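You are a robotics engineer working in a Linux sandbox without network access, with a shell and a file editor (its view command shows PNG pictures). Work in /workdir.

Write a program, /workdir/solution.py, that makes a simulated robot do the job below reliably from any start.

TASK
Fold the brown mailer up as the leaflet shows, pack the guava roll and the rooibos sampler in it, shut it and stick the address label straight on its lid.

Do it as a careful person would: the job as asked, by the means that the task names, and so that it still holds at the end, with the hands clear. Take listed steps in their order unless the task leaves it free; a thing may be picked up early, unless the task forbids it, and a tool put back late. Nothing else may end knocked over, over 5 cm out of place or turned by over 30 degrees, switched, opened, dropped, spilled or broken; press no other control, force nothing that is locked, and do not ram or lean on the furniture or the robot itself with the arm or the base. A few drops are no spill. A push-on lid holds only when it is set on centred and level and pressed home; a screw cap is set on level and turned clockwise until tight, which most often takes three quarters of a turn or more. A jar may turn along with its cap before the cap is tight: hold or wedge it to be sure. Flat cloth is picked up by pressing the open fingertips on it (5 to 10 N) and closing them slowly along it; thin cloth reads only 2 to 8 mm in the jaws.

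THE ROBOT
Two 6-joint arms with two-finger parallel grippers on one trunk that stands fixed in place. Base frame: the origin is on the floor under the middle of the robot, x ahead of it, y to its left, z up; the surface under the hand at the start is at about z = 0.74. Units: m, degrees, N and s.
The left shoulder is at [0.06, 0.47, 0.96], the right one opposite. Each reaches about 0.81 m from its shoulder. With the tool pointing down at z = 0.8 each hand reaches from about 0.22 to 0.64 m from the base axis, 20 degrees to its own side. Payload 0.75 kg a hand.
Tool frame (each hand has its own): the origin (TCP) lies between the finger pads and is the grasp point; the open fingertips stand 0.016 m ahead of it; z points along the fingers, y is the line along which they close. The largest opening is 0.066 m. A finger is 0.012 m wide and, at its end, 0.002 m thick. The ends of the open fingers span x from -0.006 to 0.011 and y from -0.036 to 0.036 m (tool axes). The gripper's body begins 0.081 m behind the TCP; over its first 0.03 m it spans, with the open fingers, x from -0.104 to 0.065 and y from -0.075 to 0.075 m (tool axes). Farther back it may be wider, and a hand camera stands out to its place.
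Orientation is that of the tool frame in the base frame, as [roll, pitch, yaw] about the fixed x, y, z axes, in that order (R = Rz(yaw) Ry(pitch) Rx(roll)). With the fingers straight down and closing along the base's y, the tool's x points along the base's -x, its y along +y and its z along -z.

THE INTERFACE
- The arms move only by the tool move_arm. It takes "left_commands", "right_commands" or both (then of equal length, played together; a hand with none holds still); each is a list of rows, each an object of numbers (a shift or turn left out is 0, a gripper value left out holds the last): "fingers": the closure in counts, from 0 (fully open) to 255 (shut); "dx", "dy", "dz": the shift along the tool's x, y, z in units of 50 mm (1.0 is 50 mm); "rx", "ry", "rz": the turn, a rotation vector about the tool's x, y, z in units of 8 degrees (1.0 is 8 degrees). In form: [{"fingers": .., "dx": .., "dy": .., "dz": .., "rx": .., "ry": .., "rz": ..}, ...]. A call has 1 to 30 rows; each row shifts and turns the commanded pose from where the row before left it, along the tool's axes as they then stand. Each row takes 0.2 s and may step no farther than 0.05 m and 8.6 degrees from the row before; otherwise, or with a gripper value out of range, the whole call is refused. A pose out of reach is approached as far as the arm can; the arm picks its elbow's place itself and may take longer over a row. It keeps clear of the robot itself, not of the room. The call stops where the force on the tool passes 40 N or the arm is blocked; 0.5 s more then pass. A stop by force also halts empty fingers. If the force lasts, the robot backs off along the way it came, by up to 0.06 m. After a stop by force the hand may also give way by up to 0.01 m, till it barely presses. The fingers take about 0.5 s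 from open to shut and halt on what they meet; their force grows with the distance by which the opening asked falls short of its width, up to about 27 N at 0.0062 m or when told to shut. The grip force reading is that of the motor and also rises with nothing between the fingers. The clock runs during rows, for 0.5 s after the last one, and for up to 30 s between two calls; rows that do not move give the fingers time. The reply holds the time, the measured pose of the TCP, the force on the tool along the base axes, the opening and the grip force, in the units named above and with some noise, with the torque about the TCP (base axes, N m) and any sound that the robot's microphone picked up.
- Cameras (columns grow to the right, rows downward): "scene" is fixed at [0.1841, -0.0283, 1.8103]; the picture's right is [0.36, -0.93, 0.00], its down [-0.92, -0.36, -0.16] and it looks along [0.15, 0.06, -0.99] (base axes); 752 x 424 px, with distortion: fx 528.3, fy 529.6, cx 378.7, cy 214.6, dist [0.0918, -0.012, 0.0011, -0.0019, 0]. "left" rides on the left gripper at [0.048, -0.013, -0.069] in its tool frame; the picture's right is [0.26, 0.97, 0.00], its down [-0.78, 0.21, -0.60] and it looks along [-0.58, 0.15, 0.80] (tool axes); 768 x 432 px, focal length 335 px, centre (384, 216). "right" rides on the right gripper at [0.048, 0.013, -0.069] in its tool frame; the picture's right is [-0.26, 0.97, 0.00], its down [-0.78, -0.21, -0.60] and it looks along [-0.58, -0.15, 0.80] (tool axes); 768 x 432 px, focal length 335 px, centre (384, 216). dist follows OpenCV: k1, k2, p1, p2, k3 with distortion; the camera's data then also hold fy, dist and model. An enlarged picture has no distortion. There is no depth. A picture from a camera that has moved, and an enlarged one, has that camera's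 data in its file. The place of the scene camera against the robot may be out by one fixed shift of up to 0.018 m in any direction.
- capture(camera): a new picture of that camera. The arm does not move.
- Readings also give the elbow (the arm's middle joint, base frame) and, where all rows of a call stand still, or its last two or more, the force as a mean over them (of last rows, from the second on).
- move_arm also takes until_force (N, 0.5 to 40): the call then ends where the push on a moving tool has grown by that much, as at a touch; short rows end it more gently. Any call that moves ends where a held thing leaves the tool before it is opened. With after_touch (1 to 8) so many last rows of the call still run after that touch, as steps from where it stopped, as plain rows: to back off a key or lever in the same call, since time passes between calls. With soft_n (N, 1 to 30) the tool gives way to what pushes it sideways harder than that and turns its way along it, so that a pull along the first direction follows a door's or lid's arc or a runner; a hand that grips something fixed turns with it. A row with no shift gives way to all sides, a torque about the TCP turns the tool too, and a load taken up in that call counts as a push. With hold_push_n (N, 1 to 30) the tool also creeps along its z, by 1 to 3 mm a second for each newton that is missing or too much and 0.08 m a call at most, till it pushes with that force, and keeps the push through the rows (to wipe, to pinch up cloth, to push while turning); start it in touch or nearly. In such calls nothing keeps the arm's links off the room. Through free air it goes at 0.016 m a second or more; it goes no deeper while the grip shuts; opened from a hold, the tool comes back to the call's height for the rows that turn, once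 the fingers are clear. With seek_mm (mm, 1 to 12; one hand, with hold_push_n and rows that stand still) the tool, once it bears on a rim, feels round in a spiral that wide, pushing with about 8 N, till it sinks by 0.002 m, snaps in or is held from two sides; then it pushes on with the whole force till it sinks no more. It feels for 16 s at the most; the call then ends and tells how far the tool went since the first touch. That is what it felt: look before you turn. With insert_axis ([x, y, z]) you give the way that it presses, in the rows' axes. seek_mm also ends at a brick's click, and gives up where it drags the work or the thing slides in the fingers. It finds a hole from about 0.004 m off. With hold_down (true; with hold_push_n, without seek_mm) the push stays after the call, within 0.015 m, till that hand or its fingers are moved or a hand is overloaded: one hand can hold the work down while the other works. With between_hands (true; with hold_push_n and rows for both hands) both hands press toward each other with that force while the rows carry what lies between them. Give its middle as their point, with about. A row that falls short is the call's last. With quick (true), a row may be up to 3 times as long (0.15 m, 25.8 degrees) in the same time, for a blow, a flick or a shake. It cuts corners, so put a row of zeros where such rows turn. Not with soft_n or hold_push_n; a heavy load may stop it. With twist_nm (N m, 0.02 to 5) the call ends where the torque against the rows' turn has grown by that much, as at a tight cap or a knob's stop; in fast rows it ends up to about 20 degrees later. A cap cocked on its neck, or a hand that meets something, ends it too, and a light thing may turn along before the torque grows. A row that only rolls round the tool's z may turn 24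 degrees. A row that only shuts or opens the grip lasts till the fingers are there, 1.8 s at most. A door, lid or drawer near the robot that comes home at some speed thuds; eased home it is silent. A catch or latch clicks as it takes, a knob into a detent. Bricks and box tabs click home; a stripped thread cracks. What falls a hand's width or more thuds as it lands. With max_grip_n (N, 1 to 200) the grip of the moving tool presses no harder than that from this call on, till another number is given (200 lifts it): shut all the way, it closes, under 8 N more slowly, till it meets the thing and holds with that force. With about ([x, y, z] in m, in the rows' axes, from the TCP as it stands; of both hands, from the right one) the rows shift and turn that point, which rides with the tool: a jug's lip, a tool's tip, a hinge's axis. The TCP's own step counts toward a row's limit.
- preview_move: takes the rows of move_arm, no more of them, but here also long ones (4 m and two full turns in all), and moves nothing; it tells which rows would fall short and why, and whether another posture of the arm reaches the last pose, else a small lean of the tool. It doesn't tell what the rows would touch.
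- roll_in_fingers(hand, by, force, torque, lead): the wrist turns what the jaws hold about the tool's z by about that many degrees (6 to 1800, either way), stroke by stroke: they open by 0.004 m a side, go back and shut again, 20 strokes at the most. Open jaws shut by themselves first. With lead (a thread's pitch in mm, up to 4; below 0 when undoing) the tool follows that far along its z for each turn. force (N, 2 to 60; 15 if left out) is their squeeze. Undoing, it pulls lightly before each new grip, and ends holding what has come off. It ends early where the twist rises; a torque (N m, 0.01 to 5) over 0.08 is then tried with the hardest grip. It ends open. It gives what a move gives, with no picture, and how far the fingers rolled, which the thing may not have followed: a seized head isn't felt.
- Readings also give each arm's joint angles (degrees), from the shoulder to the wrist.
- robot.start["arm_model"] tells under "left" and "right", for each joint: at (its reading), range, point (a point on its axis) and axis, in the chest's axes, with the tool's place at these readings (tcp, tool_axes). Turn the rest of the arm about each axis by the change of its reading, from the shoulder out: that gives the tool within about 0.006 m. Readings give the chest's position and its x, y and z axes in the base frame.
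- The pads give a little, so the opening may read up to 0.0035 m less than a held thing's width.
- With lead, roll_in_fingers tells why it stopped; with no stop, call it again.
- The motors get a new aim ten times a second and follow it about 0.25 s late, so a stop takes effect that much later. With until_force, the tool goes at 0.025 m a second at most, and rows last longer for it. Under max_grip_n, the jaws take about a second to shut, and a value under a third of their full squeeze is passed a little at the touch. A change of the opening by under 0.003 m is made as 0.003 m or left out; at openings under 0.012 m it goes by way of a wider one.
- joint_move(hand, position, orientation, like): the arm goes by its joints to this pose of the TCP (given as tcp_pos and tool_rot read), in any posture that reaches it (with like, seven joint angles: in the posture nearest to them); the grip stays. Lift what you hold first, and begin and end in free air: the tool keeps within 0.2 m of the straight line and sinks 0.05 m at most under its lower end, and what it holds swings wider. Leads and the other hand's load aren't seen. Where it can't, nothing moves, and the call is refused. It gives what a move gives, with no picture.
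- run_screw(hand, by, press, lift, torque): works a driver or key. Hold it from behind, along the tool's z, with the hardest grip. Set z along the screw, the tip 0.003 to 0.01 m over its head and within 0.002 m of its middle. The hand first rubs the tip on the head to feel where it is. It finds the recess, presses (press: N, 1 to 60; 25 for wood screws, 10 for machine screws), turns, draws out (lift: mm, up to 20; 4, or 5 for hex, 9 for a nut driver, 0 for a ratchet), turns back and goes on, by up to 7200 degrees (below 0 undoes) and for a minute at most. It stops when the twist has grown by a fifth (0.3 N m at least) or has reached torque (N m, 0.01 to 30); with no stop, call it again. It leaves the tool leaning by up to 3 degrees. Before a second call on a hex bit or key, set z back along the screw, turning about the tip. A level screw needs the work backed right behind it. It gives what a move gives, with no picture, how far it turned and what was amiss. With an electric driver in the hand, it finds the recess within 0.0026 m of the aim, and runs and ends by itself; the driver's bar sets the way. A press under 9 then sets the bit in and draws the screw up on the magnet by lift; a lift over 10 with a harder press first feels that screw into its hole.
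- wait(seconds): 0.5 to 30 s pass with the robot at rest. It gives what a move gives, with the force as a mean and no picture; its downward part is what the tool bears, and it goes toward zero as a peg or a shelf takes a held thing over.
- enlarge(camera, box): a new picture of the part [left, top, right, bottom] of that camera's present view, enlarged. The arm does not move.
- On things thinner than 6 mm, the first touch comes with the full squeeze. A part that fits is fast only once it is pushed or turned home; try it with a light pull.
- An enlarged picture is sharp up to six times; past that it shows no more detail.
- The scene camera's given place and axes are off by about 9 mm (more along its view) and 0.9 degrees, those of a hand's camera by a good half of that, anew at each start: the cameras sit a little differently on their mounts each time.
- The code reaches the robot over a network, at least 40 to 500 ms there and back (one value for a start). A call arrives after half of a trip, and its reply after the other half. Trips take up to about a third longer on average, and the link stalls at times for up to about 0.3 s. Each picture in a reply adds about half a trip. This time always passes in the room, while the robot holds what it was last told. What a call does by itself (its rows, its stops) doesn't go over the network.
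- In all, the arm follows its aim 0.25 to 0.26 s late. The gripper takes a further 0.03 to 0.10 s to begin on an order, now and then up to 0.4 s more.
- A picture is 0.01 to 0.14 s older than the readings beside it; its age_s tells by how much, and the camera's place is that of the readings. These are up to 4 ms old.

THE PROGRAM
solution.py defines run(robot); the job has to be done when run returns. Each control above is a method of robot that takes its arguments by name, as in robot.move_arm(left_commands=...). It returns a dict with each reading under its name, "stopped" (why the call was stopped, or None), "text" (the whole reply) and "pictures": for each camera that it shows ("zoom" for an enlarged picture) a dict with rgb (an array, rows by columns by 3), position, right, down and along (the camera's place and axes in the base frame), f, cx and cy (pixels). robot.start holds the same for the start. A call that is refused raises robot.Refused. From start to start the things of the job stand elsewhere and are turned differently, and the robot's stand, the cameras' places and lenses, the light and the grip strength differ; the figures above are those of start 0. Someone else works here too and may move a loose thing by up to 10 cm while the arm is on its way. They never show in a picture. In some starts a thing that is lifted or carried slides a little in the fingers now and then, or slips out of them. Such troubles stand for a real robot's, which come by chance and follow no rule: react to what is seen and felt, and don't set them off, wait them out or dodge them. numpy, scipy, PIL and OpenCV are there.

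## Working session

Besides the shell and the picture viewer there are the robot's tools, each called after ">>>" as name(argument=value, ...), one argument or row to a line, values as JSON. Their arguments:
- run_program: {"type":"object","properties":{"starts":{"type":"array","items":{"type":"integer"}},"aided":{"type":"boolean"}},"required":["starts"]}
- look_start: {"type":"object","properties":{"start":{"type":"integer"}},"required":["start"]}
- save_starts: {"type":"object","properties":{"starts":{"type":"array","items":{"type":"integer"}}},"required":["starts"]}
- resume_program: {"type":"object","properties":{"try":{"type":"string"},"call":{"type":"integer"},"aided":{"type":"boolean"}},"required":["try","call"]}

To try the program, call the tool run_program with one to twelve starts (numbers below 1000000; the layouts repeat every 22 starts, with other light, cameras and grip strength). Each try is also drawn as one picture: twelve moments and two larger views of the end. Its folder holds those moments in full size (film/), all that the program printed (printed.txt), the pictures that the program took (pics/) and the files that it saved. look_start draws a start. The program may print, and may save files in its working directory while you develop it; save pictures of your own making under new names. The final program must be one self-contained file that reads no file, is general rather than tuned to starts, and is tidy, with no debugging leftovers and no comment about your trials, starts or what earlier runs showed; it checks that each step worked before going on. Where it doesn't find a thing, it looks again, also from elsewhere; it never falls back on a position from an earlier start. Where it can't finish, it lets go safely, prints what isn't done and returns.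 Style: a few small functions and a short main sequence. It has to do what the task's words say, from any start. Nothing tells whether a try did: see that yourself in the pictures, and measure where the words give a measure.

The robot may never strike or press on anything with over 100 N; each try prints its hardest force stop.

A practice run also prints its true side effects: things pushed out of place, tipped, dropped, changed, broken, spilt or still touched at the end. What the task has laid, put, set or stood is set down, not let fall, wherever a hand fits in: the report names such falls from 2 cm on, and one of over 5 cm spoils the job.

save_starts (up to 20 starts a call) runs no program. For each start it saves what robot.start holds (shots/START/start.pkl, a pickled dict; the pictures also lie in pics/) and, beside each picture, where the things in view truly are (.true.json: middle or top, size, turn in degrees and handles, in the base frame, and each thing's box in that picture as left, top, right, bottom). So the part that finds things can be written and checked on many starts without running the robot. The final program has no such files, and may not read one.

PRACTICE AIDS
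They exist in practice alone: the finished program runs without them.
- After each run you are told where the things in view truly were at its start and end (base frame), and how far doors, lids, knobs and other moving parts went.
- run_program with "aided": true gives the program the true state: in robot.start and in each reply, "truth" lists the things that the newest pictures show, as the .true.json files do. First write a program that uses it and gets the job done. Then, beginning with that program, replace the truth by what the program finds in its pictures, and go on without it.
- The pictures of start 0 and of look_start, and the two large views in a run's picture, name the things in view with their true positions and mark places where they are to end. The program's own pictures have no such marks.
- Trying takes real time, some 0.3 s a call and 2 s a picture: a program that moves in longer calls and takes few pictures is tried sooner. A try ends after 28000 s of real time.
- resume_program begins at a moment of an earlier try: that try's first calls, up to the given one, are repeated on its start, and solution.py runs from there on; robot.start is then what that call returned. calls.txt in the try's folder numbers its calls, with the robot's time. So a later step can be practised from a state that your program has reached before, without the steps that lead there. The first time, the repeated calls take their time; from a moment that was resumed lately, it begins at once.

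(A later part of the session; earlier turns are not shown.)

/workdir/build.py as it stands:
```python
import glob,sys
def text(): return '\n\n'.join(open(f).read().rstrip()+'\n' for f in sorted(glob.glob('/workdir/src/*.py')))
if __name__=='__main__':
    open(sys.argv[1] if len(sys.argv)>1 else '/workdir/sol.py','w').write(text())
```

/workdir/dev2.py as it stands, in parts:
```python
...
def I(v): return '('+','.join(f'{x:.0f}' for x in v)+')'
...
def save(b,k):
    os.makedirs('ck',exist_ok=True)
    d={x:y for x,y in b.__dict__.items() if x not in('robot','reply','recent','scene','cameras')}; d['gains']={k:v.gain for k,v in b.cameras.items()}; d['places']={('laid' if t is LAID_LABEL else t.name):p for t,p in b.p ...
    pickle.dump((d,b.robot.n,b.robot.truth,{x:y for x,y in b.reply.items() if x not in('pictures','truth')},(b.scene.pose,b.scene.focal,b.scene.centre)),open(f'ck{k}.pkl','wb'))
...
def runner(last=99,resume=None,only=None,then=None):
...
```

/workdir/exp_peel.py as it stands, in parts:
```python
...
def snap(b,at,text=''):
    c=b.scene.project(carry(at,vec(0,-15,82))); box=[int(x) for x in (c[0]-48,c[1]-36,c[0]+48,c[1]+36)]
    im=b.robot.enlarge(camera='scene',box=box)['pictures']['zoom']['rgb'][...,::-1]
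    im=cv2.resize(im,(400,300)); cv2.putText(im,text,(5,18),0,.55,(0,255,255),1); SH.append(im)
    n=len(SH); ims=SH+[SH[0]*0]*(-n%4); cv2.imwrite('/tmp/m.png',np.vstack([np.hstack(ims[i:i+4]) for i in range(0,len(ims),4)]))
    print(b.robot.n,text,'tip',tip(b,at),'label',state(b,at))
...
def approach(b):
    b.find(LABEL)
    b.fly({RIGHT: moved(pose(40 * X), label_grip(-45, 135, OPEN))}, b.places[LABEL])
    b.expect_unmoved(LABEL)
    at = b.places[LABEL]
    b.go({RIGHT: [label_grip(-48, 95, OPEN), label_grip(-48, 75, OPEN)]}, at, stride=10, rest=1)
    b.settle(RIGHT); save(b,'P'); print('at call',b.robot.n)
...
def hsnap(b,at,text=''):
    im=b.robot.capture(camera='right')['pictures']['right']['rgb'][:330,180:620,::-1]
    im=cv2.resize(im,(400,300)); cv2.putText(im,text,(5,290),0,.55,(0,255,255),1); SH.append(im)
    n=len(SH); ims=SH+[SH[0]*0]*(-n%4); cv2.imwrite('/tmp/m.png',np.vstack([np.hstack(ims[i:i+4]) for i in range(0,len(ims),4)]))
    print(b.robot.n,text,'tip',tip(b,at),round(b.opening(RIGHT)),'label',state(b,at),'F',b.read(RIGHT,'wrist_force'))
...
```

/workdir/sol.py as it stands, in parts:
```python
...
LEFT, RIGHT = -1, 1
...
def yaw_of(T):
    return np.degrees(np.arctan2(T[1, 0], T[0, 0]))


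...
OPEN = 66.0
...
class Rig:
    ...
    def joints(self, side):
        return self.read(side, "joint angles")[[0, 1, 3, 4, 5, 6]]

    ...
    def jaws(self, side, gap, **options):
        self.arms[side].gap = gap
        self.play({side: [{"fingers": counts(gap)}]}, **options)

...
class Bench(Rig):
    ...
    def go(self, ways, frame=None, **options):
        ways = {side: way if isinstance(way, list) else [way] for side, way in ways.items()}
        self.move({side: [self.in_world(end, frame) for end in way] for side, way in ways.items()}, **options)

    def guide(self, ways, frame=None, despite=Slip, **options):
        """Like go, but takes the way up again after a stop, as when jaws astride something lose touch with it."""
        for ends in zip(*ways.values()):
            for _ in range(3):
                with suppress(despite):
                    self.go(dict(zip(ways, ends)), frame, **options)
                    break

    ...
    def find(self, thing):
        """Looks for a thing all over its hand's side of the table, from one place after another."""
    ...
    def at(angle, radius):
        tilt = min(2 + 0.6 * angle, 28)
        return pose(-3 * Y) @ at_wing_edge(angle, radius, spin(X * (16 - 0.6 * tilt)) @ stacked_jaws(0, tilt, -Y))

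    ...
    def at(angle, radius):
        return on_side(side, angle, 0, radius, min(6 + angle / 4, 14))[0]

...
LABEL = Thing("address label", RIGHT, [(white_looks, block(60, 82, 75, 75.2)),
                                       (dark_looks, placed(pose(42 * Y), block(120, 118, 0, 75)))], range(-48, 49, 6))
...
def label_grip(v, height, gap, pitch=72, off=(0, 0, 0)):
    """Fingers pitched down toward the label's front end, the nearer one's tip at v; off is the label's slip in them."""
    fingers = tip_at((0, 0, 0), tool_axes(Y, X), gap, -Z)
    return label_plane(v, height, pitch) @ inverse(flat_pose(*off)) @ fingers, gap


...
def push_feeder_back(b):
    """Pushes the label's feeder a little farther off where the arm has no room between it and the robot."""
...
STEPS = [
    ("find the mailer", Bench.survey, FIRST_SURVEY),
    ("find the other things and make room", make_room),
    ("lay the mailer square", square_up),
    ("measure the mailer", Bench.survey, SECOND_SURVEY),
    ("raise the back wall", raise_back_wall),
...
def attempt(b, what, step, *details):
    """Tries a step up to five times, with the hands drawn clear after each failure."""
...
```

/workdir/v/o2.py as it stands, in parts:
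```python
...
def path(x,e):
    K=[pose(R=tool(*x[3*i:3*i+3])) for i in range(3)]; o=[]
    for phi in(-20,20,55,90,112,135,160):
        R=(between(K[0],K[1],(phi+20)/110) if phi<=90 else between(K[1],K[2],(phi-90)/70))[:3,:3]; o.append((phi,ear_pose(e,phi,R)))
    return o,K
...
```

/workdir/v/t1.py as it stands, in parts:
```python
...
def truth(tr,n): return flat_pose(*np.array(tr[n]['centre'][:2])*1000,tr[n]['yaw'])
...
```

View /workdir/v/a.png

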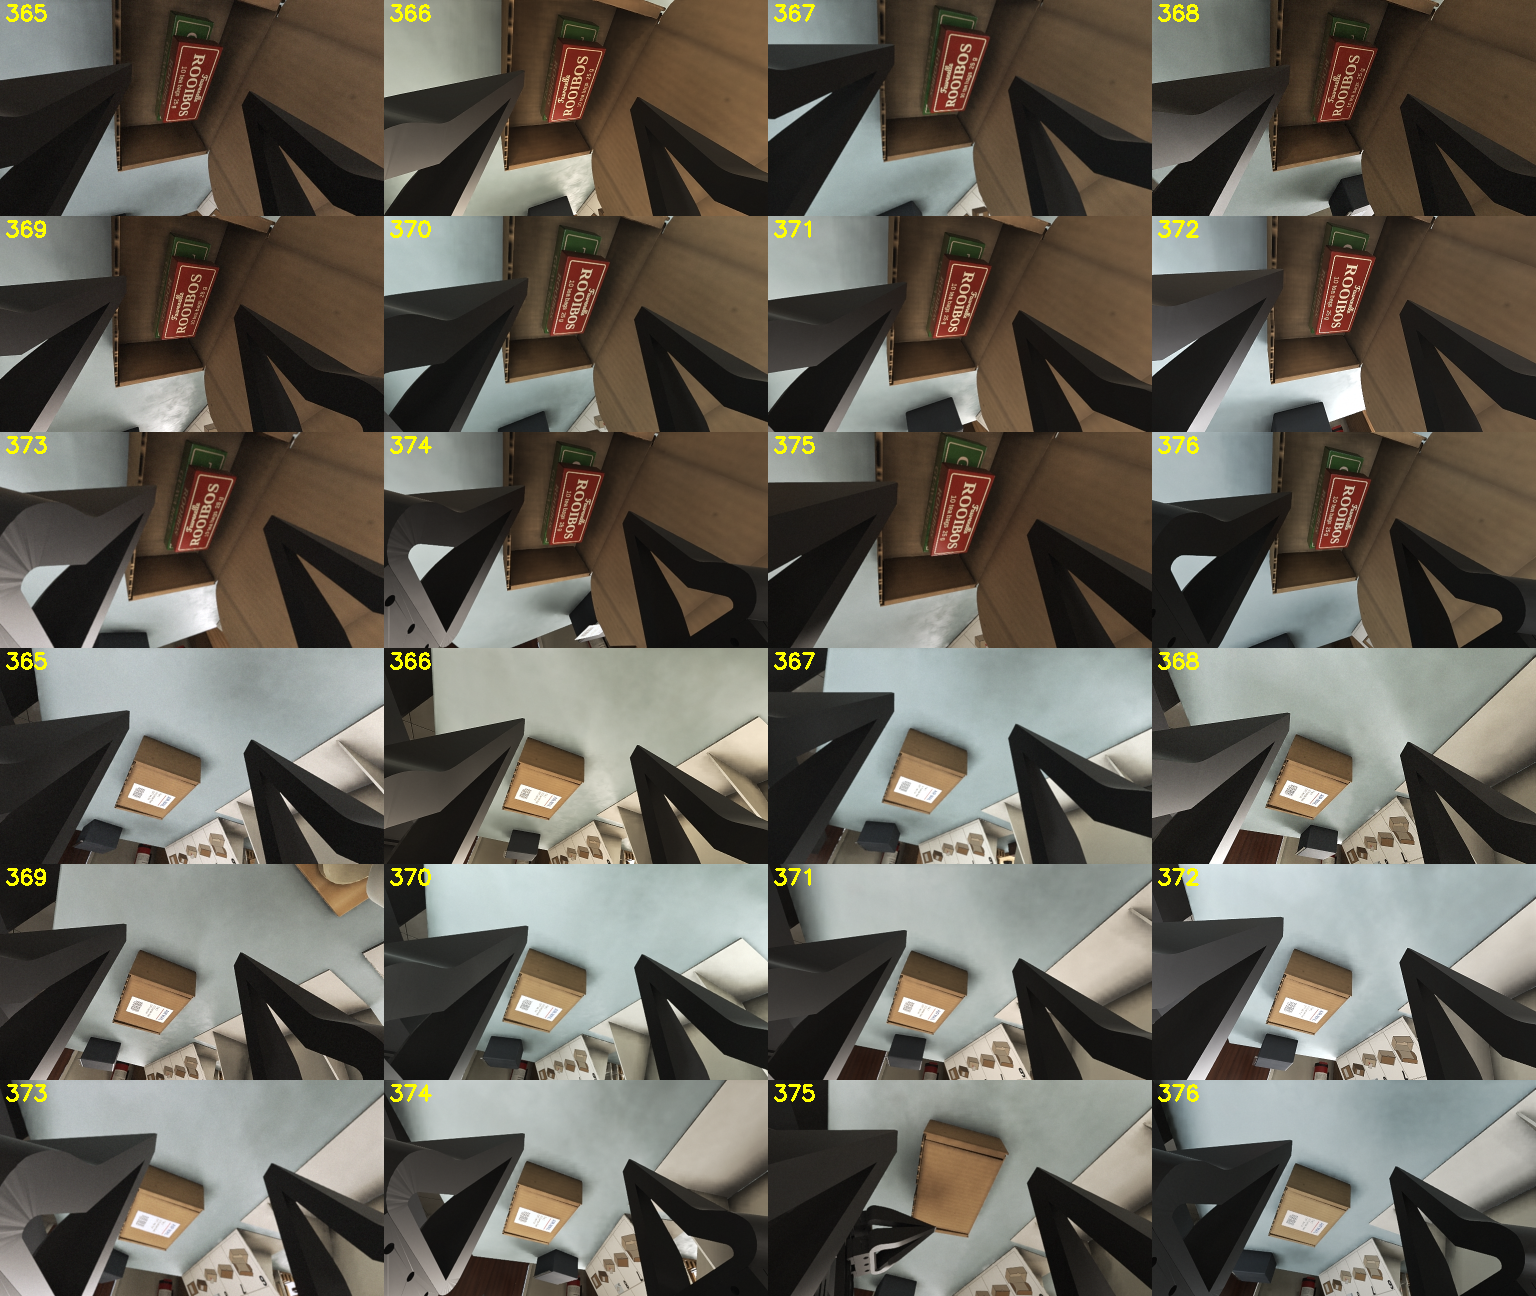

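```bash
cd /workdir && wc -l runs/111_start375/calls.txt && sed -n 555,640p runs/111_start375/calls.txt | cut -c1-200; ls runs/111_start375/pics | grep png | awk -F_ '$1>540' | tr '\n' ' '; cat exp_peel.py; cat dev2.py
```

```text
721 runs/111_start375/calls.txt
555 1036.1 s move_arm
556 1036.9 s move_arm
557 1037.7 s move_arm
558 1037.8 s capture
559 1038.0 s capture
560 1038.1 s enlarge
561 1041.6 s move_arm
562 1041.7 s enlarge
563 1041.9 s capture
564 1046.2 s move_arm
565 1046.3 s capture
566 1048.6 s move_arm
567 1049.4 s move_arm
568 1051.0 s move_arm
569 1053.8 s move_arm
570 1055.2 s move_arm
571 1056.8 s move_arm
572 1060.6 s move_arm
573 1061.6 s move_arm
574 1063.8 s move_arm
575 1066.6 s move_arm
576 1073.2 s move_arm
577 1074.7 s move_arm
578 1077.7 s move_arm
579 1079.1 s move_arm
580 1079.2 s capture
581 1079.4 s enlarge
582 1080.5 s move_arm
583 1081.7 s move_arm
584 1081.8 s capture
585 1082.0 s enlarge
586 1083.8 s move_arm
587 1085.0 s move_arm
588 1085.1 s capture
589 1085.3 s enlarge
590 1086.2 s move_arm
591 1088.4 s move_arm
592 1089.2 s move_arm
593 1091.5 s move_arm
594 1094.9 s move_arm
595 1095.7 s move_arm
596 1096.5 s move_arm
597 1097.4 s move_arm
598 1098.2 s move_arm
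599 1098.4 s capture
600 1098.5 s capture
601 1098.7 s enlarge
602 1102.2 s move_arm
603 1102.3 s enlarge
604 1102.5 s capture
605 1106.7 s move_arm
606 1106.8 s capture
607 1109.1 s move_arm
608 1110.0 s move_arm
609 1111.6 s move_arm
610 1114.2 s move_arm
611 1115.6 s move_arm
612 1117.3 s move_arm
613 1121.1 s move_arm
614 1122.1 s move_arm
615 1124.1 s move_arm
616 1126.9 s move_arm
617 1133.6 s move_arm
618 1135.0 s move_arm
619 1138.0 s move_arm
620 1139.4 s move_arm
621 1139.5 s capture
622 1139.7 s enlarge
623 1140.8 s move_arm
624 1142.1 s move_arm
625 1142.2 s capture
626 1142.3 s enlarge
627 1144.1 s move_arm
628 1145.3 s move_arm
629 1145.4 s capture
630 1145.6 s enlarge
631 1146.5 s move_arm
632 1148.7 s move_arm
633 1149.7 s move_arm
634 1152.0 s move_arm
635 1155.4 s move_arm
636 1156.2 s move_arm
637 1157.0 s move_arm
638 1157.8 s move_arm
639 1158.6 s move_arm
640 1158.8 s capture
550_left.png 551_right.png 552_zoom.png 553_left.png 554_right.png 555_left.png 556_right.png 557_zoom.png 559_zoom.png 560_right.png 567_zoom.png 568_right.png 570_right.png 586_left.png 587_zoom.png 590_left.png 591_zoom.png 594_left.png 595_zoom.png 605_left.png 606_right.png 607_zoom.png 609_zoom.png 610_right.png 613_right.png 628_left.png 629_zoom.png 632_left.png 633_zoom.png 636_left.png 637_zoom.png 647_left.png 648_right.png 649_zoom.png 652_zoom.png 653_right.png 655_right.png 670_left.png 671_zoom.png 674_left.png 675_zoom.png 678_left.png 679_zoom.png 689_left.png 690_right.png 691_zoom.png 694_zoom.png 695_right.png 697_right.png 712_left.png 713_zoom.png 716_left.png 717_zoom.png 720_left.png 721_zoom.png 731_left.png 732_right.png 733_zoom.png 735_zoom.png 736_right.png 739_right.png 754_left.png 755_zoom.png 758_left.png 759_zoom.png 762_left.png 763_zoom.png import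 sys; sys.path.insert(0,'/workdir')
from dev2 import *
SH=[]
def state(b,at):
    t=b.robot.truth.get('address label')
    return I([*carry(inverse(at),np.array(t['centre'])*1000-TABLE),wrap(t['yaw']-yaw_of(at)),t['tilt'],t['foot_top_z'][1]*1000-740])
def snap(b,at,text=''):
    c=b.scene.project(carry(at,vec(0,-15,82))); box=[int(x) for x in (c[0]-48,c[1]-36,c[0]+48,c[1]+36)]
    im=b.robot.enlarge(camera='scene',box=box)['pictures']['zoom']['rgb'][...,::-1]
    im=cv2.resize(im,(400,300)); cv2.putText(im,text,(5,18),0,.55,(0,255,255),1); SH.append(im)
    n=len(SH); ims=SH+[SH[0]*0]*(-n%4); cv2.imwrite('/tmp/m.png',np.vstack([np.hstack(ims[i:i+4]) for i in range(0,len(ims),4)]))
    print(b.robot.n,text,'tip',tip(b,at),'label',state(b,at))
def tip(b,at): return carry(inverse(at)@b.where(RIGHT)@inverse(label_grip(0,0,b.opening(RIGHT))[0]),0*Z).round(1)
def approach(b):
    b.find(LABEL)
    b.fly({RIGHT: moved(pose(40 * X), label_grip(-45, 135, OPEN))}, b.places[LABEL])
    b.expect_unmoved(LABEL)
    at = b.places[LABEL]
    b.go({RIGHT: [label_grip(-48, 95, OPEN), label_grip(-48, 75, OPEN)]}, at, stride=10, rest=1)
    b.settle(RIGHT); save(b,'P'); print('at call',b.robot.n)
def film(b,path):
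    at=b.places[LABEL]
    for p in path:
        b.guide({RIGHT:[label_grip(*p)]},at,Stop,stride=1.8); snap(b,at,str(p))
def hsnap(b,at,text=''):
    im=b.robot.capture(camera='right')['pictures']['right']['rgb'][:330,180:620,::-1]
    im=cv2.resize(im,(400,300)); cv2.putText(im,text,(5,290),0,.55,(0,255,255),1); SH.append(im)
    n=len(SH); ims=SH+[SH[0]*0]*(-n%4); cv2.imwrite('/tmp/m.png',np.vstack([np.hstack(ims[i:i+4]) for i in range(0,len(ims),4)]))
    print(b.robot.n,text,'tip',tip(b,at),round(b.opening(RIGHT)),'label',state(b,at),'F',b.read(RIGHT,'wrist_force'))
def at531(b):
    at=flat_pose(295,-448,-99); arm=b.arms[RIGHT]
    for s in SIDES: b.rebase(s)
    print('tip now',tip(b,at))
    arm.goal,arm.gap=moved(at,label_grip(-29,80,OPEN))
    q0=arm.joints_for(moved(at,label_grip(-33,75,OPEN))[0]); arm.command=arm.command_for(arm.joints_for(arm.goal),q0,None); print('sense',arm.sense)
    return at
"""live harness for the integrated program: traces against truth (never used for control), checkpoints"""
import sys,pickle,os,traceback,time,types
sys.path.insert(0,'/workdir')
import build
TEXT=build.text(); open('sol.py','w').write(TEXT); sol=types.ModuleType('sol'); sys.modules['sol']=sol; exec(compile(TEXT,'sol.py','exec'),sol.__dict__)
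from sol import *
np.set_printoptions(suppress=True,linewidth=200,precision=1)
SHORT={'right':'R','left':'L','front':'f','back':'b','outer':'o','inner':'i','wall':'W','ear':'E','top':'T','lid':'Lid','wing':'G','tuck':'Tuck','flap':''}
def nm(k): return k if isinstance(k,str) else k[0]+''.join(('L' if x<0 else 'R') if i==0 and k[0]!='wall' else ('f' if x<0 else 'b') for i,x in enumerate(k[1:]))
def I(v): return '('+','.join(f'{x:.0f}' for x in v)+')'
PREVIEW=False
class Proxy:
    def __init__(s,robot): s._r=robot; s.n=0; s.start=robot.start; s.Refused=robot.Refused; s.truth={}; s.note(robot.start); s.extra=''
    def note(s,r):
        s.seen=[t['name'] for t in r.get('truth',[])]
        for t in r.get('truth',[]): s.truth[t['name']]=dict(t,n=s.n)
    def __getattr__(s,k):
        f=getattr(s._r,k)
        def g(**kw):
            s.n+=1; r=f(**kw)
            if k!='preview_move': s.note(r)
            if k=='move_arm': s.extra+=''.join(' >>'+l[:90] for l in r['text'].split('\n') if not l.startswith(('time','left','right','chest','stop')))+(f" STOP {r['stopped']}" if r['stopped'] else '')
            return r
        return g
def true_box(P):
    tr=P.truth; m=tr['brown mailer']; c=np.array(m['centre'][:2]); zs=[]
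    for k,v in {' left outer wall':(-93.3,0),' right outer wall':(93.3,0),' front wall':(0,-56.6),' back wall':(0,56.6)}.items():
        t=tr.get('brown mailer'+k)
        if t and 'pivot' in t and t['n']>=P.n-3: zs.append(((np.array(t['pivot'][:2])-c)@[1,1j])*np.conj(complex(*v)))
    yaw=np.degrees(np.angle(sum(zs))) if zs else m['yaw']
    return flat_pose(*c*1000,yaw if abs(wrap(yaw-m['yaw']))<.8 else m['yaw'])
def site():
    fs=[f for f in traceback.extract_stack() if f.filename=='sol.py' and f.name not in('go','fly','move','swing','attempt','lift','play','jaws','wait')]
    return '>'.join(f'{f.name[:9]}:{f.lineno}' for f in fs[-1:])
class Dev(Bench):
    def log(s,*a):
        with open('trace.txt','a') as f: print(s.robot.n,*a,file=f)
    def true_angles(s,age=0):
        o={}
        for k,t in s.robot.truth.items():
            if t['n']<s.robot.n-age or 'now' not in t or not k.startswith('brown'): continue
            w=k.split(); o[''.join(SHORT[x] for x in w[2:]).replace('LidG','G')]=round(t['now'])
        return o
    def say(s,sides):
        o=[]; B=inverse(s.box)
        for k in sides: o.append(f"{'LR'[k>0]}{I(carry(B@s.where(k),TIP))}e{I(carry(B@s.where(k),TIP)-carry(B@s.arms[k].goal,TIP))}F{I(B[:3,:3]@s.read(k,'wrist_force'))}g{s.opening(k):.1f}")
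        if 'brown mailer' in s.robot.seen:
            m=s.robot.truth['brown mailer']; o.append('B'+I([*carry(B,np.array(m['centre'])*1000-TABLE),wrap(m['yaw']-yaw_of(s.box))])+(f"t{m['tilt']}" if m['tilt'] else ''))
        a={k:v for k,v in s.true_angles().items() if abs(v-s.last.get(k,0))>=3}; s.last.update(a)
        s.log(site(),*o,*[f'{k}={v}' for k,v in sorted(a.items())],s.robot.extra); s.robot.extra=''
    def play(s,rows,**k):
        if PREVIEW:
            r=s.robot.preview_move(**{s.arms[x].name+'_commands':rows[x][:30] for x in rows})
            if 'click' in r['text']: s.clicks+=1; s.robot.extra+=' (preview heard click)'
            if 'every row is in reach' not in r: s.robot.extra+=' SHORT '+r['text'][:300].replace('\n',' / ')
        try: Bench.play(s,rows,**k)
        finally: s.say(rows); s.played=s.robot.n
    def move(s,*a,**k):
        try: Bench.move(s,*a,**k)
        finally: save(s,f'/{s.robot.n}')
    def wait(s,t): Bench.wait(s,t); s.say(())
    def keep(s,kind,views,**k):
        os.makedirs('looks',exist_ok=True)
        pickle.dump(dict(kind=kind,site=site(),views=[(cv2.imencode('.jpg',(v.rgb*v.gain).clip(0,255)[...,::-1].round().astype(np.uint8),[1,97,cv2.IMWRITE_JPEG_SAMPLING_FACTOR,cv2.IMWRITE_JPEG_SAMPLING_FACTOR_444])[1],v.pose,v.focal,v.centre) for v in views],truth=s.robot.truth,n=s.robot.n,hands={k:(s.where(k),s.opening(k)) for k in SIDES},**k),open(f'looks/{s.robot.n:04}.pkl','wb'))
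    def hand_view(s,side): v=Bench.hand_view(s,side); s.recent=s.recent[-2:]+[v]; return v
    def scene_view(s,*a): v=Bench.scene_view(s,*a); s.recent=s.recent[-2:]+[v]; return v
    def look(s,*a,**k):
        before=s.box,dict(s.angles); t=time.process_time(); r=None
        SEEN.clear()
        try: Bench.look(s,*a,**k)
        finally:
            r=max(SEEN,default=None)
            T=true_box(s.robot) if s.robot.truth else before[0]; s.keep('look',s.recent,before=before,after=(s.box,dict(s.angles)),args=a,true=T)
            s.log(site(),'LOOK',nudge_of(inverse(T)@s.box)[[0,1,5]],r and round(r,2),*[f'{nm(n)}={v:.0f}' for n,v in s.angles.items() if n[0] not in('ear','top')],'|',*[f'{k}={v}' for k,v in sorted(s.true_angles(3).items()) if abs(v)>2])
        save(s,f'/{s.robot.n}'); return r
    def spot(s,thing,around,span,*more,**kw):
        r=Bench.spot(s,thing,around,span,*more,**kw); t=s.robot.truth.get(thing.name); s.keep('spot',[s.recent[-1],*more],thing=thing.name,around=around,span=span,at=s.places.get(thing) if r else None)
        s.log(site(),'SPOT',thing.name[:5],r,*([I([*s.places[thing][:2,3],yaw_of(s.places[thing])])] if r else []),*(['true',I([*np.array(t['centre'])*1000-TABLE,t['yaw'],t['tilt']])] if t else [])); return r
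    def calibrate(s,shots):
        try: Bench.calibrate(s,shots)
        finally: s.keep('cal',[v for _,v,_ in shots],q=[(k,q) for k,_,q in shots],box=s.box)
        s.log('CAL',*(nudge_of(inverse(true_box(s.robot))@s.box)[[0,1,5]].round(1) if s.robot.truth else []),*[a.joint_errors[0] for a in s.arms.values()],MIS[-1])
MIS=[]; _adjust=sol.adjust
def adjust_(*a): r=_adjust(*a); MIS.append(r[1]); return r
sol.adjust=adjust_
THINGS={'laid':LAID_LABEL,**{t.name:t for t in(GUAVA,ROOIBOS,LABEL)}}
def save(b,k):
    os.makedirs('ck',exist_ok=True)
    d={x:y for x,y in b.__dict__.items() if x not in('robot','reply','recent','scene','cameras')}; d['gains']={k:v.gain for k,v in b.cameras.items()}; d['places']={('laid' if t is LAID_LABEL else t.name):p for t,p in b.places.items()}
    pickle.dump((d,b.robot.n,b.robot.truth,{x:y for x,y in b.reply.items() if x not in('pictures','truth')},(b.scene.pose,b.scene.focal,b.scene.centre)),open(f'ck{k}.pkl','wb'))
def load(robot,path):
    d,n,tr,rp,sc=pickle.load(open(path,'rb')); b=Dev.__new__(Dev); b.__dict__.update(d); b.robot=Proxy(robot); b.robot.n=n; b.robot.truth=tr; b.reply=robot.start if 'left_joint angles' in robot.start else rp; b.places={THINGS[k]:p for k,p in b.places.items()}
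    b.scene=View.__new__(View); b.scene.pose,b.scene.focal,b.scene.centre=sc; b.scene.rgb=np.zeros((424,752,3))
    b.cameras={k:b.scene if k=='scene' else View.__new__(View) for k in('scene','left','right')}
    for k,v in b.cameras.items(): v.gain=d.get('gains',{}).get(k,np.ones(3,np.float32))
    return b
def runner(last=99,resume=None,only=None,then=None):
    def run(robot):
        if resume: b=load(robot,f'/workdir/runs/{resume[0]}/ck{resume[1]}.pkl')
        else: b=Dev(Proxy(robot)); b.last={}
        b.recent=[]; sol.print=lambda *a:(print(b.robot.n,*a),b.log('!!',*a))
        if only: only(b)
        if only and then is None: return
        for k,step in enumerate(sol.STEPS):
            if k<(then if then is not None else resume[1] if resume else 0): continue
            save(b,k); b.log(f'## {k} {step[0]} t={b.reply["time"]:.0f} box',I([*b.box[:2,3],yaw_of(b.box)]))
            if k>last: return
            if not attempt(b,*step): print('FAILED',k,step[0]); return
        print('DONE')
    return run
def here(): return int(os.getcwd().split('start')[-1].split('_')[0])
def from_run(run,k,**kw): return runner(resume=(f'{run}_start{here()}',k),**kw)
SPLIT=()
def _go(s,ways,frame=None,**k):
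    if sys._getframe(1).f_code.co_name in SPLIT and all(isinstance(w,list) for w in ways.values()):
        for ends in zip(*ways.values()): Bench.go(s,dict(zip(ways,ends)),frame,**k)
    else: Bench.go(s,ways,frame,**k)
Dev.go=_go
def once():
    global attempt
    def attempt(b,what,step,*d):
        try: step(b,*d); return True
        except Trouble as t: sol.print(f'Trying to {what}: {t}')

_slip=sol.label_slip
def slip_(b):
    x=None
    try: x=_slip(b); return x
    finally:
        b.keep('slip',b.recent[-2:],box=b.box,x=x); t=b.robot.truth.get('address label')
        b.log('SLIP',x,*(['true',I([*carry(inverse(b.box),np.array(t['centre'])*1000-TABLE),wrap(t['yaw']-yaw_of(b.box)),t['tilt']])] if t else []))
sol.label_slip=slip_

SEEN=[]; _fm=sol.fit_mailer
def fm_(*a): r=_fm(*a); SEEN.append(r[2]); return r
sol.fit_mailer=fm_

_ps=sol.pack_slip
def ps_(b,thing):
    x=_ps(b,thing); t=b.robot.truth.get(thing.name); held=b.where(LEFT)@inverse(PACK_GRIP)
    b.keep('held',b.recent[-1:],thing=thing.name,held=held,x=x)
    b.log('HELD',thing.name[:5],round(x,1),*(['true',I([*carry(inverse(held),np.array(t['centre'])*1000-TABLE),t['tilt']])] if t else [])); return x
sol.pack_slip=ps_
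```

```bash
cd /workdir && cat src/b_arms.py src/f_bench.py
```

```text
# ---------------------------------------------------------------- arms

OPEN = 66.0
BODY_FRONT = 190  # x of the edge of the plate that the arms stand on
JOINT_RANGE = np.array([[-173, -102, 20, -173, -103, -173], [173, 68, 176, 173, 124, 173]])
STIFFNESS = vec(160, 250, 350, 68, 50, 10) * 1000 * np.pi / 180  # N mm a degree


class Arm:
    """Kinematics of one arm, and how its true pose differs from its readings."""

    def __init__(self, side):
        self.side = side
        self.name = "left" if side == LEFT else "right"
        self.shoulder = vec(60, -470 * side, 220)
        self.joint_errors = np.zeros((3, 6))
        self.base = np.eye(4)
        self.mount = self.told_mount = self.tip_rays = None
        self.command = self.goal = None
        self.sense = np.zeros(6)
        self.gap = OPEN

    def chain(self, q):
        """A point on each joint, the joints' axes, and the TCP's pose."""
        R = spin(Z * self.side * q[0])
        axes = [Z * self.side, R[:, 1], R[:, 1]]
        R = R @ spin(Y * q[1])
        elbow = self.shoulder + R @ vec(59.55, 0, 300)
        R = R @ spin(Y * (q[2] - 90)) @ spin(X * self.side * q[3])
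        wrist = elbow + R[:, 0] * 300
        axes += [R[:, 0] * self.side, R[:, 1]]
        R = R @ spin(Y * q[4]) @ spin(X * self.side * q[5])
        axes.append(R[:, 0] * self.side)
        tcp = pose(wrist + R[:, 0] * 199.7, R @ spin(Y * 90))
        return np.array([self.shoulder] * 2 + [elbow] * 2 + [wrist] * 2), np.array(axes), tcp

    def solve(self, T):
        """Joint angles, elbow up, for a pose of the TCP."""
        upper, crank = np.hypot(300, 59.55), np.arctan2(59.55, 300)
        w = T[:3, 3] - T[:3, 2] * 199.7 - self.shoulder
        span = min(np.linalg.norm(w), upper + 299.9)
        azimuth, rise = np.arctan2(w[1], w[0]), np.arcsin(w[2] / span)
        first = rise + np.arccos((upper ** 2 + span ** 2 - 300 ** 2) / (2 * upper * span))
        second = rise - np.arccos((300 ** 2 + span ** 2 - upper ** 2) / (600 * span))
        out = heading(np.degrees(azimuth))
        forearm, across = out * np.cos(second) + Z * np.sin(second), np.cross(Z, out)
        z, y = T[:3, 2], T[:3, 1]
        bend_axis = unit(np.cross(forearm, z))
        q = np.degrees([azimuth, np.pi / 2 - first - crank, first - second + crank,
                        np.arctan2(z @ across, -z @ np.cross(forearm, across)), np.arccos(z @ forearm),
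                        np.arctan2(np.cross(bend_axis, y) @ z, bend_axis @ y)])
        return q * [self.side, 1, 1, self.side, 1, self.side]

    def reading_errors(self, q):
        return np.sum(self.joint_errors * [np.ones(6), sin(2 * q), cos(2 * q)], 0)

    def readings_at(self, T):
        q = self.solve(inverse(self.base) @ T)
        return q - self.reading_errors(q - self.joint_errors[0])

    def joints_for(self, T):
        """The readings at which the TCP truly has this pose; at arm's length the hand leans back to get there."""
        tip = carry(T, TIP)
        axis = unit(np.cross(self.shoulder + 200 * Z - tip, T[:3, 2]))
        for lean in np.arange(0, 25, 0.2):
            q = self.readings_at(turned_about(tip, axis * lean) @ T)
            if q[1] < 65 and q[2] > 37:
                break
        if np.any(q < JOINT_RANGE[0]) or np.any(q > JOINT_RANGE[1]):
            raise Trouble(f"a pose is out of the {self.name} arm's reach")
        return q

    def true_pose(self, q):
        return self.base @ self.chain(q + self.reading_errors(q))[2]

    def weight_torques(self, q):
        points, axes, tcp = self.chain(q)
        shoulder, elbow, wrist = points[::2]
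        masses = [(0.79, (shoulder + elbow) / 2), (0.32, elbow + 0.35 * (wrist - elbow)),
                  (0.41, elbow + 0.83 * (wrist - elbow)), (0.115, wrist + 47 * tcp[:3, 2]),
                  (0.6, wrist + 110 * tcp[:3, 2] - 25 * tcp[:3, 0])]
        return [sum(np.cross(c - points[j], -Z * 0.00981 * m) @ axes[j] for m, c in masses[j - 1:]) for j in (1, 3)]

    def command_for(self, q, before, push):
        """The pose to command so that, despite friction and sag, the joints get to q and exert the push."""
        self.sense = np.clip(self.sense + (q - before) / 0.15, -1, 1)
        lead = np.zeros(6)
        if push is not None:
            points, axes, tcp = self.chain(q)
            lead = np.cross(axes, tcp[:3, 3] + 15 * tcp[:3, 2] - points) @ push / STIFFNESS
            if push[2]:
                self.sense = vec(0, np.sign(lead[1]), 0, 0, 0, 0)
        shoulder, roll = self.weight_torques(q)
        lead += vec(0, 0.72 - 0.18 * shoulder, -0.23 * (self.side == RIGHT), 1.5 * roll, 0, 0)
        lead += vec(0.18, 0.47 + 0.095 * shoulder, 0.47, 0.2, 0.28, 0.2) * self.sense
        return self.chain(q + lead)[2]


def row_between(A, B):
    step = inverse(A) @ B
    values = np.r_[step[:3, 3] / 50, spin_of(step[:3, :3]) / 8]
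    return dict(zip(("dx", "dy", "dz", "rx", "ry", "rz"), map(float, values)))


def counts(gap):
    return int(round(np.clip(255 * (1 - gap / OPEN), 0, 255)))


class Rig:
    """Both arms, moved along true poses of their TCPs."""

    def __init__(self, robot):
        self.robot = robot
        self.reply = robot.start
        self.clicks = 0
        self.arms = {side: Arm(side) for side in (LEFT, RIGHT)}
        for side in self.arms:
            self.rebase(side)

    def read(self, side, what):
        return np.array(self.reply[f"{self.arms[side].name}_{what}"])

    def read_pose(self, side):
        R = Rotation.from_euler("xyz", self.read(side, "tool_rot"), degrees=True).as_matrix()
        return pose(self.read(side, "tcp_pos") * 1000 - TABLE, R)

    def joints(self, side):
        return self.read(side, "joint angles")[[0, 1, 3, 4, 5, 6]]

    def where(self, side):
        arm, q = self.arms[side], self.joints(side)
        return pose(self.read_pose(side)[:3, 3] - arm.chain(q)[2][:3, 3]) @ arm.true_pose(q)

    def opening(self, side):
        return 1000 * float(self.read(side, "opening"))

    def rebase(self, side):
        self.arms[side].command, self.arms[side].goal = self.read_pose(side), self.where(side)

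    def track(self, ways, stride, swing):
        """Cuts each hand's waypoints (pose, or pose and gap) into equally many short steps."""
        tracks = {side: [(self.arms[side].goal, self.arms[side].gap)] for side in ways}
        for i in range(max(map(len, ways.values()))):
            legs = {}
            for side, way in ways.items():
                end = way[min(i, len(way) - 1)]
                legs[side] = tracks[side][-1] + (end if isinstance(end, tuple) else (end, tracks[side][-1][1]))
            n = max(steps_between(A, B, stride, swing) for A, _, B, _ in legs.values())
            for side, (A, a, B, b) in legs.items():
                tracks[side] += [(between(A, B, k / n), a + (b - a) * k / n) for k in range(1, n + 1)]
        return tracks

    def move(self, ways, stride=30, swing=7, push=None, rest=0, **options):
        """Moves the hands named in ways through their waypoints; push is a force to exert, or one for each hand."""
        tracks = self.track(ways, stride, swing)
        pushes = push if isinstance(push, dict) else dict.fromkeys(ways, push)
        joints = {side: [self.arms[side].joints_for(T) for T, _ in tracks[side]] for side in ways}
        if any(np.abs(np.diff(q, axis=0)).max() > 60 for q in joints.values()):
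            raise Trouble("a wrist would have to swing round on the way")
        rows = {side: [] for side in ways}
        for i in range(1, len(next(iter(tracks.values())))):
            aims = {side: self.arms[side].command_for(q[i], q[i - 1], pushes[side]) for side, q in joints.items()}
            n = max(steps_between(self.arms[side].command, aims[side], 49, 8.5) for side in ways)
            for side in ways:
                arm = self.arms[side]
                poses = [between(arm.command, aims[side], k / n) for k in range(n + 1)]
                rows[side] += [row_between(A, B) for A, B in zip(poses, poses[1:])]
                rows[side][-n]["fingers"] = counts(tracks[side][i][1])
                arm.command, (arm.goal, arm.gap) = aims[side], tracks[side][i]
        self.play({side: rows[side] + [{}] * rest for side in ways}, **options)

    def swing(self, ends):
        """Takes hands to these poses through free air, with each joint turning evenly."""
        ways = {}
        for side, end in ends.items():
            arm = self.arms[side]
            T, gap = end if isinstance(end, tuple) else (end, arm.gap)
            ways[side] = arm.joints_for(arm.goal), arm.joints_for(T), gap
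        n = int(max(np.max(np.abs(b - a) / [4, 4, 4, 6, 6, 7]) for a, b, _ in ways.values())) + 1
        self.move({side: [(self.arms[side].true_pose(q), gap) for q in np.linspace(a, b, n + 1)[1:]]
                   for side, (a, b, gap) in ways.items()}, stride=60, swing=12)
        for side in ends:
            self.settle(side, 4.5)

    def settle(self, side, tolerance=0):
        """Notes, in free air, how far the hand has come to rest off its goal, so that later moves make up for it."""
        arm = self.arms[side]
        aim = arm.true_pose(arm.joints_for(arm.goal))
        miss = apart(aim, self.where(side))
        if miss > tolerance:
            arm.command = between(aim, self.where(side), max(0.7, 1 - 3 / miss)) @ inverse(aim) @ arm.command

    def play(self, rows, **options):
        for k in range(0, len(next(iter(rows.values()))), 30):
            batch = {self.arms[side].name + "_commands": rows[side][k:k + 30] for side in rows}
            self.reply = self.robot.move_arm(**batch, **options)
            self.clicks += "click" in self.reply["text"]
            if self.reply["stopped"]:
                for side in SIDES:
                    self.rebase(side)
                raise (Slip if "left the tool" in self.reply["stopped"] else Stop)(self.reply["stopped"])

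    def jaws(self, side, gap, **options):
        self.arms[side].gap = gap
        self.play({side: [{"fingers": counts(gap)}]}, **options)

    def wait(self, seconds):
        self.reply = self.robot.wait(seconds=seconds)
# ---------------------------------------------------------------- the bench

def inward(side, azimuth, tilt):
    """Level jaws leaning in from one side of the mailer; a positive azimuth points toward its back."""
    return level_jaws(90 + side * (90 - azimuth), tilt)


def stance(side, u, v, w, azimuth, tilt, roll):
    return tip_at((side * u, v, w), inward(side, azimuth, tilt) @ spin(Z * side * roll))


AHEAD = flat_pose(330, 0, -90)
PARKED = (500, -60, 270, 70, 0, 0)
STANDBY = (255, -20, 160, 10, 10, 0)
LOOKOUTS = [(400, -90, 270, 55, 0, 0), (480, 20, 250, 0, 0, 0), (300, -60, 230, 100, 0, 0), (200, -20, 230, 30, 0, 0)]
FIRST_SURVEY = [(150, 40, 190, 0, 0, 0), (30, -40, 120, 0, 15, -90), (30, 60, 110, 2, 35, 90),
                (110, 80, 175, 0, 72, 180), (170, -10, 100, 20, 10, 0)]
SECOND_SURVEY = [(170, 120, 110, -15, 20, 0), (90, 130, 130, 0, 0, 68), (110, 120, 170, 0, 68, 170),
                 (50, 10, 140, 60, 35, 180), (60, 30, 90, 10, 10, -80), (200, 40, 70, 5, 25, 0)]


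def table_half(side):
    return AHEAD @ pose((side * 260, 80, 0))


def clearance(points, at, room):
    """How far the points stay out of some rectangles (u, u, v, v) round a mailer at that pose."""
    u, v, _ = carry(inverse(at), points).T
    return min(np.max([u0 - u, u - u1, v0 - v, v - v1], 0).min() for u0, u1, v0, v1 in room)


class Thing:
    """A loose thing: the hand on whose side it lies, its parts (looks, solids) and the turns it may have."""

    def __init__(self, name, side, parts, turns):
        self.name, self.side, self.parts, self.turns = name, side, parts, turns
        self.size = np.ptp(self.rim(np.eye(4)), 0)[:2]

    def rim(self, at):
        """Points round its footprint."""
        T, outline, _ = self.parts[-1][1][0]
        points = np.linspace(outline, np.roll(outline, 1, 0), 8).reshape(-1, 2)
        return carry(at @ T, np.c_[points, np.zeros(len(points))])


class Bench(Rig):
    """The arms and what is known of the things before them. Poses are in the mailer's frame unless one is given."""

    def __init__(self, robot):
        super().__init__(robot)
        self.cameras = {name: View(shot, np.ones(3, np.float32)) for name, shot in robot.start["pictures"].items()}
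        self.scene = self.cameras["scene"]
        for side, arm in self.arms.items():
            arm.mount = arm.told_mount = inverse(self.read_pose(side)) @ self.cameras[arm.name].pose
        self.box = AHEAD
        self.angles = {}
        self.places = {}
        self.sightings, self.blanks = [], []
        self.feeder_leeway = 50

    def go(self, ways, frame=None, **options):
        ways = {side: way if isinstance(way, list) else [way] for side, way in ways.items()}
        self.move({side: [self.in_world(end, frame) for end in way] for side, way in ways.items()}, **options)

    def guide(self, ways, frame=None, despite=Slip, **options):
        """Like go, but takes the way up again after a stop, as when jaws astride something lose touch with it."""
        for ends in zip(*ways.values()):
            for _ in range(3):
                with suppress(despite):
                    self.go(dict(zip(ways, ends)), frame, **options)
                    break

    def fly(self, ends, frame=None):
        self.swing({side: self.in_world(end, frame) for side, end in ends.items()})

    def in_world(self, end, frame):
        return moved(self.box if frame is None else frame, end)

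    def press(self, side, point, R, force, gap=0):
        """Sets the fingertips gently on a point and leaves them pressing there; returns the push that this takes."""
        at, push = tip_at(point + Z, R), 0 * Z
        self.go({side: [(pose(11 * Z - 35 * R[:, 2]) @ at, gap), pose(8 * Z) @ at]})
        self.settle(side, 3)
        self.go({side: at}, stride=3)
        for _ in range(5):
            lacking = force - self.read(side, "wrist_force")[2]
            if abs(lacking) < 3 and push.any():
                break
            push = push - Z * min(lacking, 12)
            self.go({side: at}, push=push)
        return push

    def rub_up(self, side, before, beyond, rising, inward):
        """Slides a finger pad along the table into a flap's edge and, pushing on, lifts that edge by friction."""
        self.go({side: pose(10 * Z) @ before}, rest=1)
        self.settle(side)
        self.go({side: pose(-2 * Z) @ before}, stride=4)
        self.go({side: pose(-2 * Z) @ beyond}, stride=6)
        off = carry(inverse(self.box) @ self.where(side), TIP) - carry(rising[0], TIP)
        self.go({side: [pose(off * (X + Y)) @ T for T in rising[1:]]}, stride=5, push=8 * self.box[:3, :3] @ inward)

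    def land(self, side, T):
        """Lowers a hand slowly to this pose in the world."""
        self.move({side: [pose(19 * Z) @ T]}, stride=20, rest=1)
        self.settle(side)
        self.move({side: [T]}, stride=5)

    def lift(self, side, height):
        self.move({side: [pose(Z * height) @ self.arms[side].goal]})

    def expect_grip(self, side, least, most, what):
        if not least < self.opening(side) < most:
            raise Trouble(f"the fingers do not have {what}")

    def stand_by(self, *sides):
        self.fly({side: (stance(side, *STANDBY), OPEN) for side in sides}, flat_pose(*self.box[:2, 3], -90))

    def let_go(self, side):
        """Eases off, frees whatever the hand holds and draws it back along its fingers, the farther the flatter."""
        arm, opening = self.arms[side], self.opening(side)
        holding = arm.gap < opening - 1
        self.move({side: [(arm.goal, max(arm.gap, opening - 6))]})
        if holding:
            self.jaws(side, min(OPEN, opening + 25), max_grip_n=200)
        if carry(arm.goal, TIP)[2] < 150:
            self.move({side: [arm.goal @ pose(-(130 + 55 * arm.goal[2, 2]) * Z)]}, stride=15)
        self.stand_by(side)

    def hand_view(self, side):
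        arm = self.arms[side]
        view = View(self.robot.capture(camera=arm.name)["pictures"][arm.name], self.cameras[arm.name].gain)
        view.pose = self.where(side) @ arm.mount
        return view

    def scene_view(self, at, length, width):
        """The scene camera's picture of so much of the table round `at`."""
        corners = self.scene.project(carry(at, vec(length, width, 200) / 2 * list(product((-1, 1), (-1, 1), (0, 1)))))
        size = vec(*self.scene.rgb.shape[1::-1])
        low = np.clip(corners.min(0), 0, size - 60)
        box = [int(edge) for edge in (*low, *np.clip(corners.max(0), low + 60, size))]
        view = View(self.robot.enlarge(camera="scene", box=box)["pictures"]["zoom"], self.scene.gain)
        view.pose = self.scene.pose
        return view

    def spot_blank(self):
        view = self.scene_view(AHEAD @ pose(95 * Y), 720, 560)
        balance([view])
        at = search([view], [(card_looks, BLANK)], AHEAD, (150, 250), range(-70, 71, 4), 10)
        at, seen = refine([view], card_looks, BLANK, at)
        if seen < 0.15:
            raise Trouble("the mailer is not to be seen")
        return view, at

    def survey(self, stances):
        """Calibrates arms and cameras on the flat blank, by looking at it from several sides."""
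        self.fly({side: (stance(side, *PARKED), OPEN) for side in SIDES}, AHEAD)
        _, self.box = self.spot_blank()
        shots = []
        for side in SIDES:
            for numbers in stances:
                self.fly({side: stance(side, *numbers)}, pose(Y * self.box[1, 3] / 3) @ AHEAD)
                shots.append((side, self.hand_view(side), self.arms[side].solve(self.read_pose(side))))
            balance([view for s, view, _ in shots if s == side])
            self.fly({side: stance(side, *PARKED)}, AHEAD)
        view, at = self.spot_blank()
        if apart(at, self.box) > 5:
            raise Trouble("the mailer has been moved")
        self.calibrate(shots)
        self.scene.pose = self.box @ sight_camera([view], card_looks, BLANK, at, (15, 0.8))[0]

    def calibrate(self, shots):
        """Sets the arms' and their cameras' errors by these shots of the blank, in rounds from rough to fine."""
        for side, arm in self.arms.items():
            arm.tip_rays = sight_fingers([view for s, view, _ in shots if s == side], arm.mount)
        self.blanks, _ = adjust(self.arms, self.sightings, self.blanks + [self.box])
        for rough in (True, True, True, False):
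            fresh = []
            for side, view, q in shots:
                view.pose, guesses = self.arms[side].true_pose(q) @ self.arms[side].mount, [self.blanks[-1]]
                if rough and not self.sightings:
                    guesses.append(search([view], [(card_looks, BLANK)], guesses[0], (84, 84), range(-12, 13, 3), 7))
                reaches = (14, 10, 6, 4, 2) if rough else (5, 3, 2, 1.5)
                *sighting, seen = max((sight_blank(view, near, reaches=reaches) for near in guesses), key=itemgetter(2))
                if seen > (0.42 if rough else 0.15):
                    fresh.append((side, q, len(self.blanks) - 1, *sighting))
            self.blanks, misfits = adjust(self.arms, self.sightings + fresh, self.blanks)
        for side, arm in self.arms.items():
            arm.goal = self.where(side)
        if np.sum(misfits[len(self.sightings):] < 5) < len(shots) - 2:
            raise Trouble("the cameras do not agree on the mailer")
        self.sightings += fresh
        self.box = self.blanks[-1]

    def look(self, states=()):
        """Updates the mailer's pose and the angles of its creases; states are ways in which some of them may stand."""
        views = [self.hand_view(side) for side in SIDES] + [self.scene_view(self.box @ pose(50 * Y), 560, 460)]
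        fits = []
        for span, turns in ((0, [0]), (24, range(-6, 7, 3)), (140, range(-40, 41, 4))):
            near = search(views, [(card_looks, mailer_solids(self.angles))], self.box, (span, span), turns, 6)
            box, angles, seen = fit_mailer(views, near, self.angles, states)
            as_expected = apart(box, self.box) < 8
            fits.append((seen + 0.2 * as_expected, box, angles))
            if seen > 0.8 and (span or as_expected):
                break
        belief, box, angles = max(fits, key=itemgetter(0))
        if belief < 0.55:
            raise Trouble("the mailer is not to be made out")
        self.box, self.angles = box, angles

    def spot(self, thing, around, span, *more_views, least=0.45):
        """Tells whether the thing is seen within span of that pose, and notes its place if so."""
        views = [self.hand_view(thing.side), *more_views]
        at, seen = refine(views, *thing.parts[0], search(views, thing.parts, around, span, thing.turns, 6))
        if seen > least:
            self.places[thing] = at
        return seen > least

    def expect_unmoved(self, thing):
        before = self.places[thing]
        if not self.spot(thing, before, (30, 30)) or np.linalg.norm(self.places[thing][:3, 3] - before[:3, 3]) > 12:
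            raise Trouble(f"the {thing.name} has been moved")

    def find(self, thing):
        """Looks for a thing all over its hand's side of the table, from one place after another."""
        half = table_half(thing.side)
        for numbers in LOOKOUTS:
            self.fly({thing.side: (stance(thing.side, *numbers), OPEN)}, AHEAD)
            if self.spot(thing, half, (230, 350), self.scene_view(half, 760, 540)):
                return self.places[thing]
        raise Trouble(f"the {thing.name} is not to be seen")

    def clear_place(self, x, least, most, room):
        """A place for the mailer, at x and a y between the limits, where nothing lies in the room that it needs."""
        rims = np.vstack([thing.rim(at) for thing, at in self.places.items()])

        def merit(y):
            return min(clearance(rims, flat_pose(x, y, -90), room), 20) - abs(y - (least + most) / 2) / 20

        return flat_pose(x, max(range(least, most + 1, 5), key=merit), -90)
```

```bash
cd /workdir && cat > solution.py <<'E'
import sys; sys.path.insert(0,'/workdir')
from exp_peel import *
def only(b):
    for st in sol.STEPS[:4]: attempt(b,*st)
    b.find(LABEL); save(b,'A'); print('A',b.robot.n)
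    push_feeder_back(b); save(b,'B'); print('B',b.robot.n)
    approach(b); at=b.places[LABEL]
    print('at',I([*at[:2,3],yaw_of(at)]),b.robot.truth['address label']['centre'],b.joints(RIGHT))
    hsnap(b,at,'75'); snap(b,at)
    try: b.go({RIGHT: label_grip(-48, 60, OPEN)}, at, stride=1.8, until_force=25)
    except Trouble as t: print(t)
    hsnap(b,at,'60'); snap(b,at)
    for p in [(-40, 60, OPEN), (-33, 75, OPEN), (-29, 80, OPEN), (-22, 83, OPEN), (-23, 82, 13)]:
        b.guide({RIGHT:[label_grip(*p)]},at,Stop,stride=1.8); hsnap(b,at,str(p)); snap(b,at); print(b.joints(RIGHT))
    b.jaws(RIGHT,0); hsnap(b,at,'shut')
    b.guide({RIGHT: [label_grip(-15, 114, 0)]}, at, Stop, stride=5); hsnap(b,at,'up')
run=runner(only=only)
E
```

```text
(no output)
```

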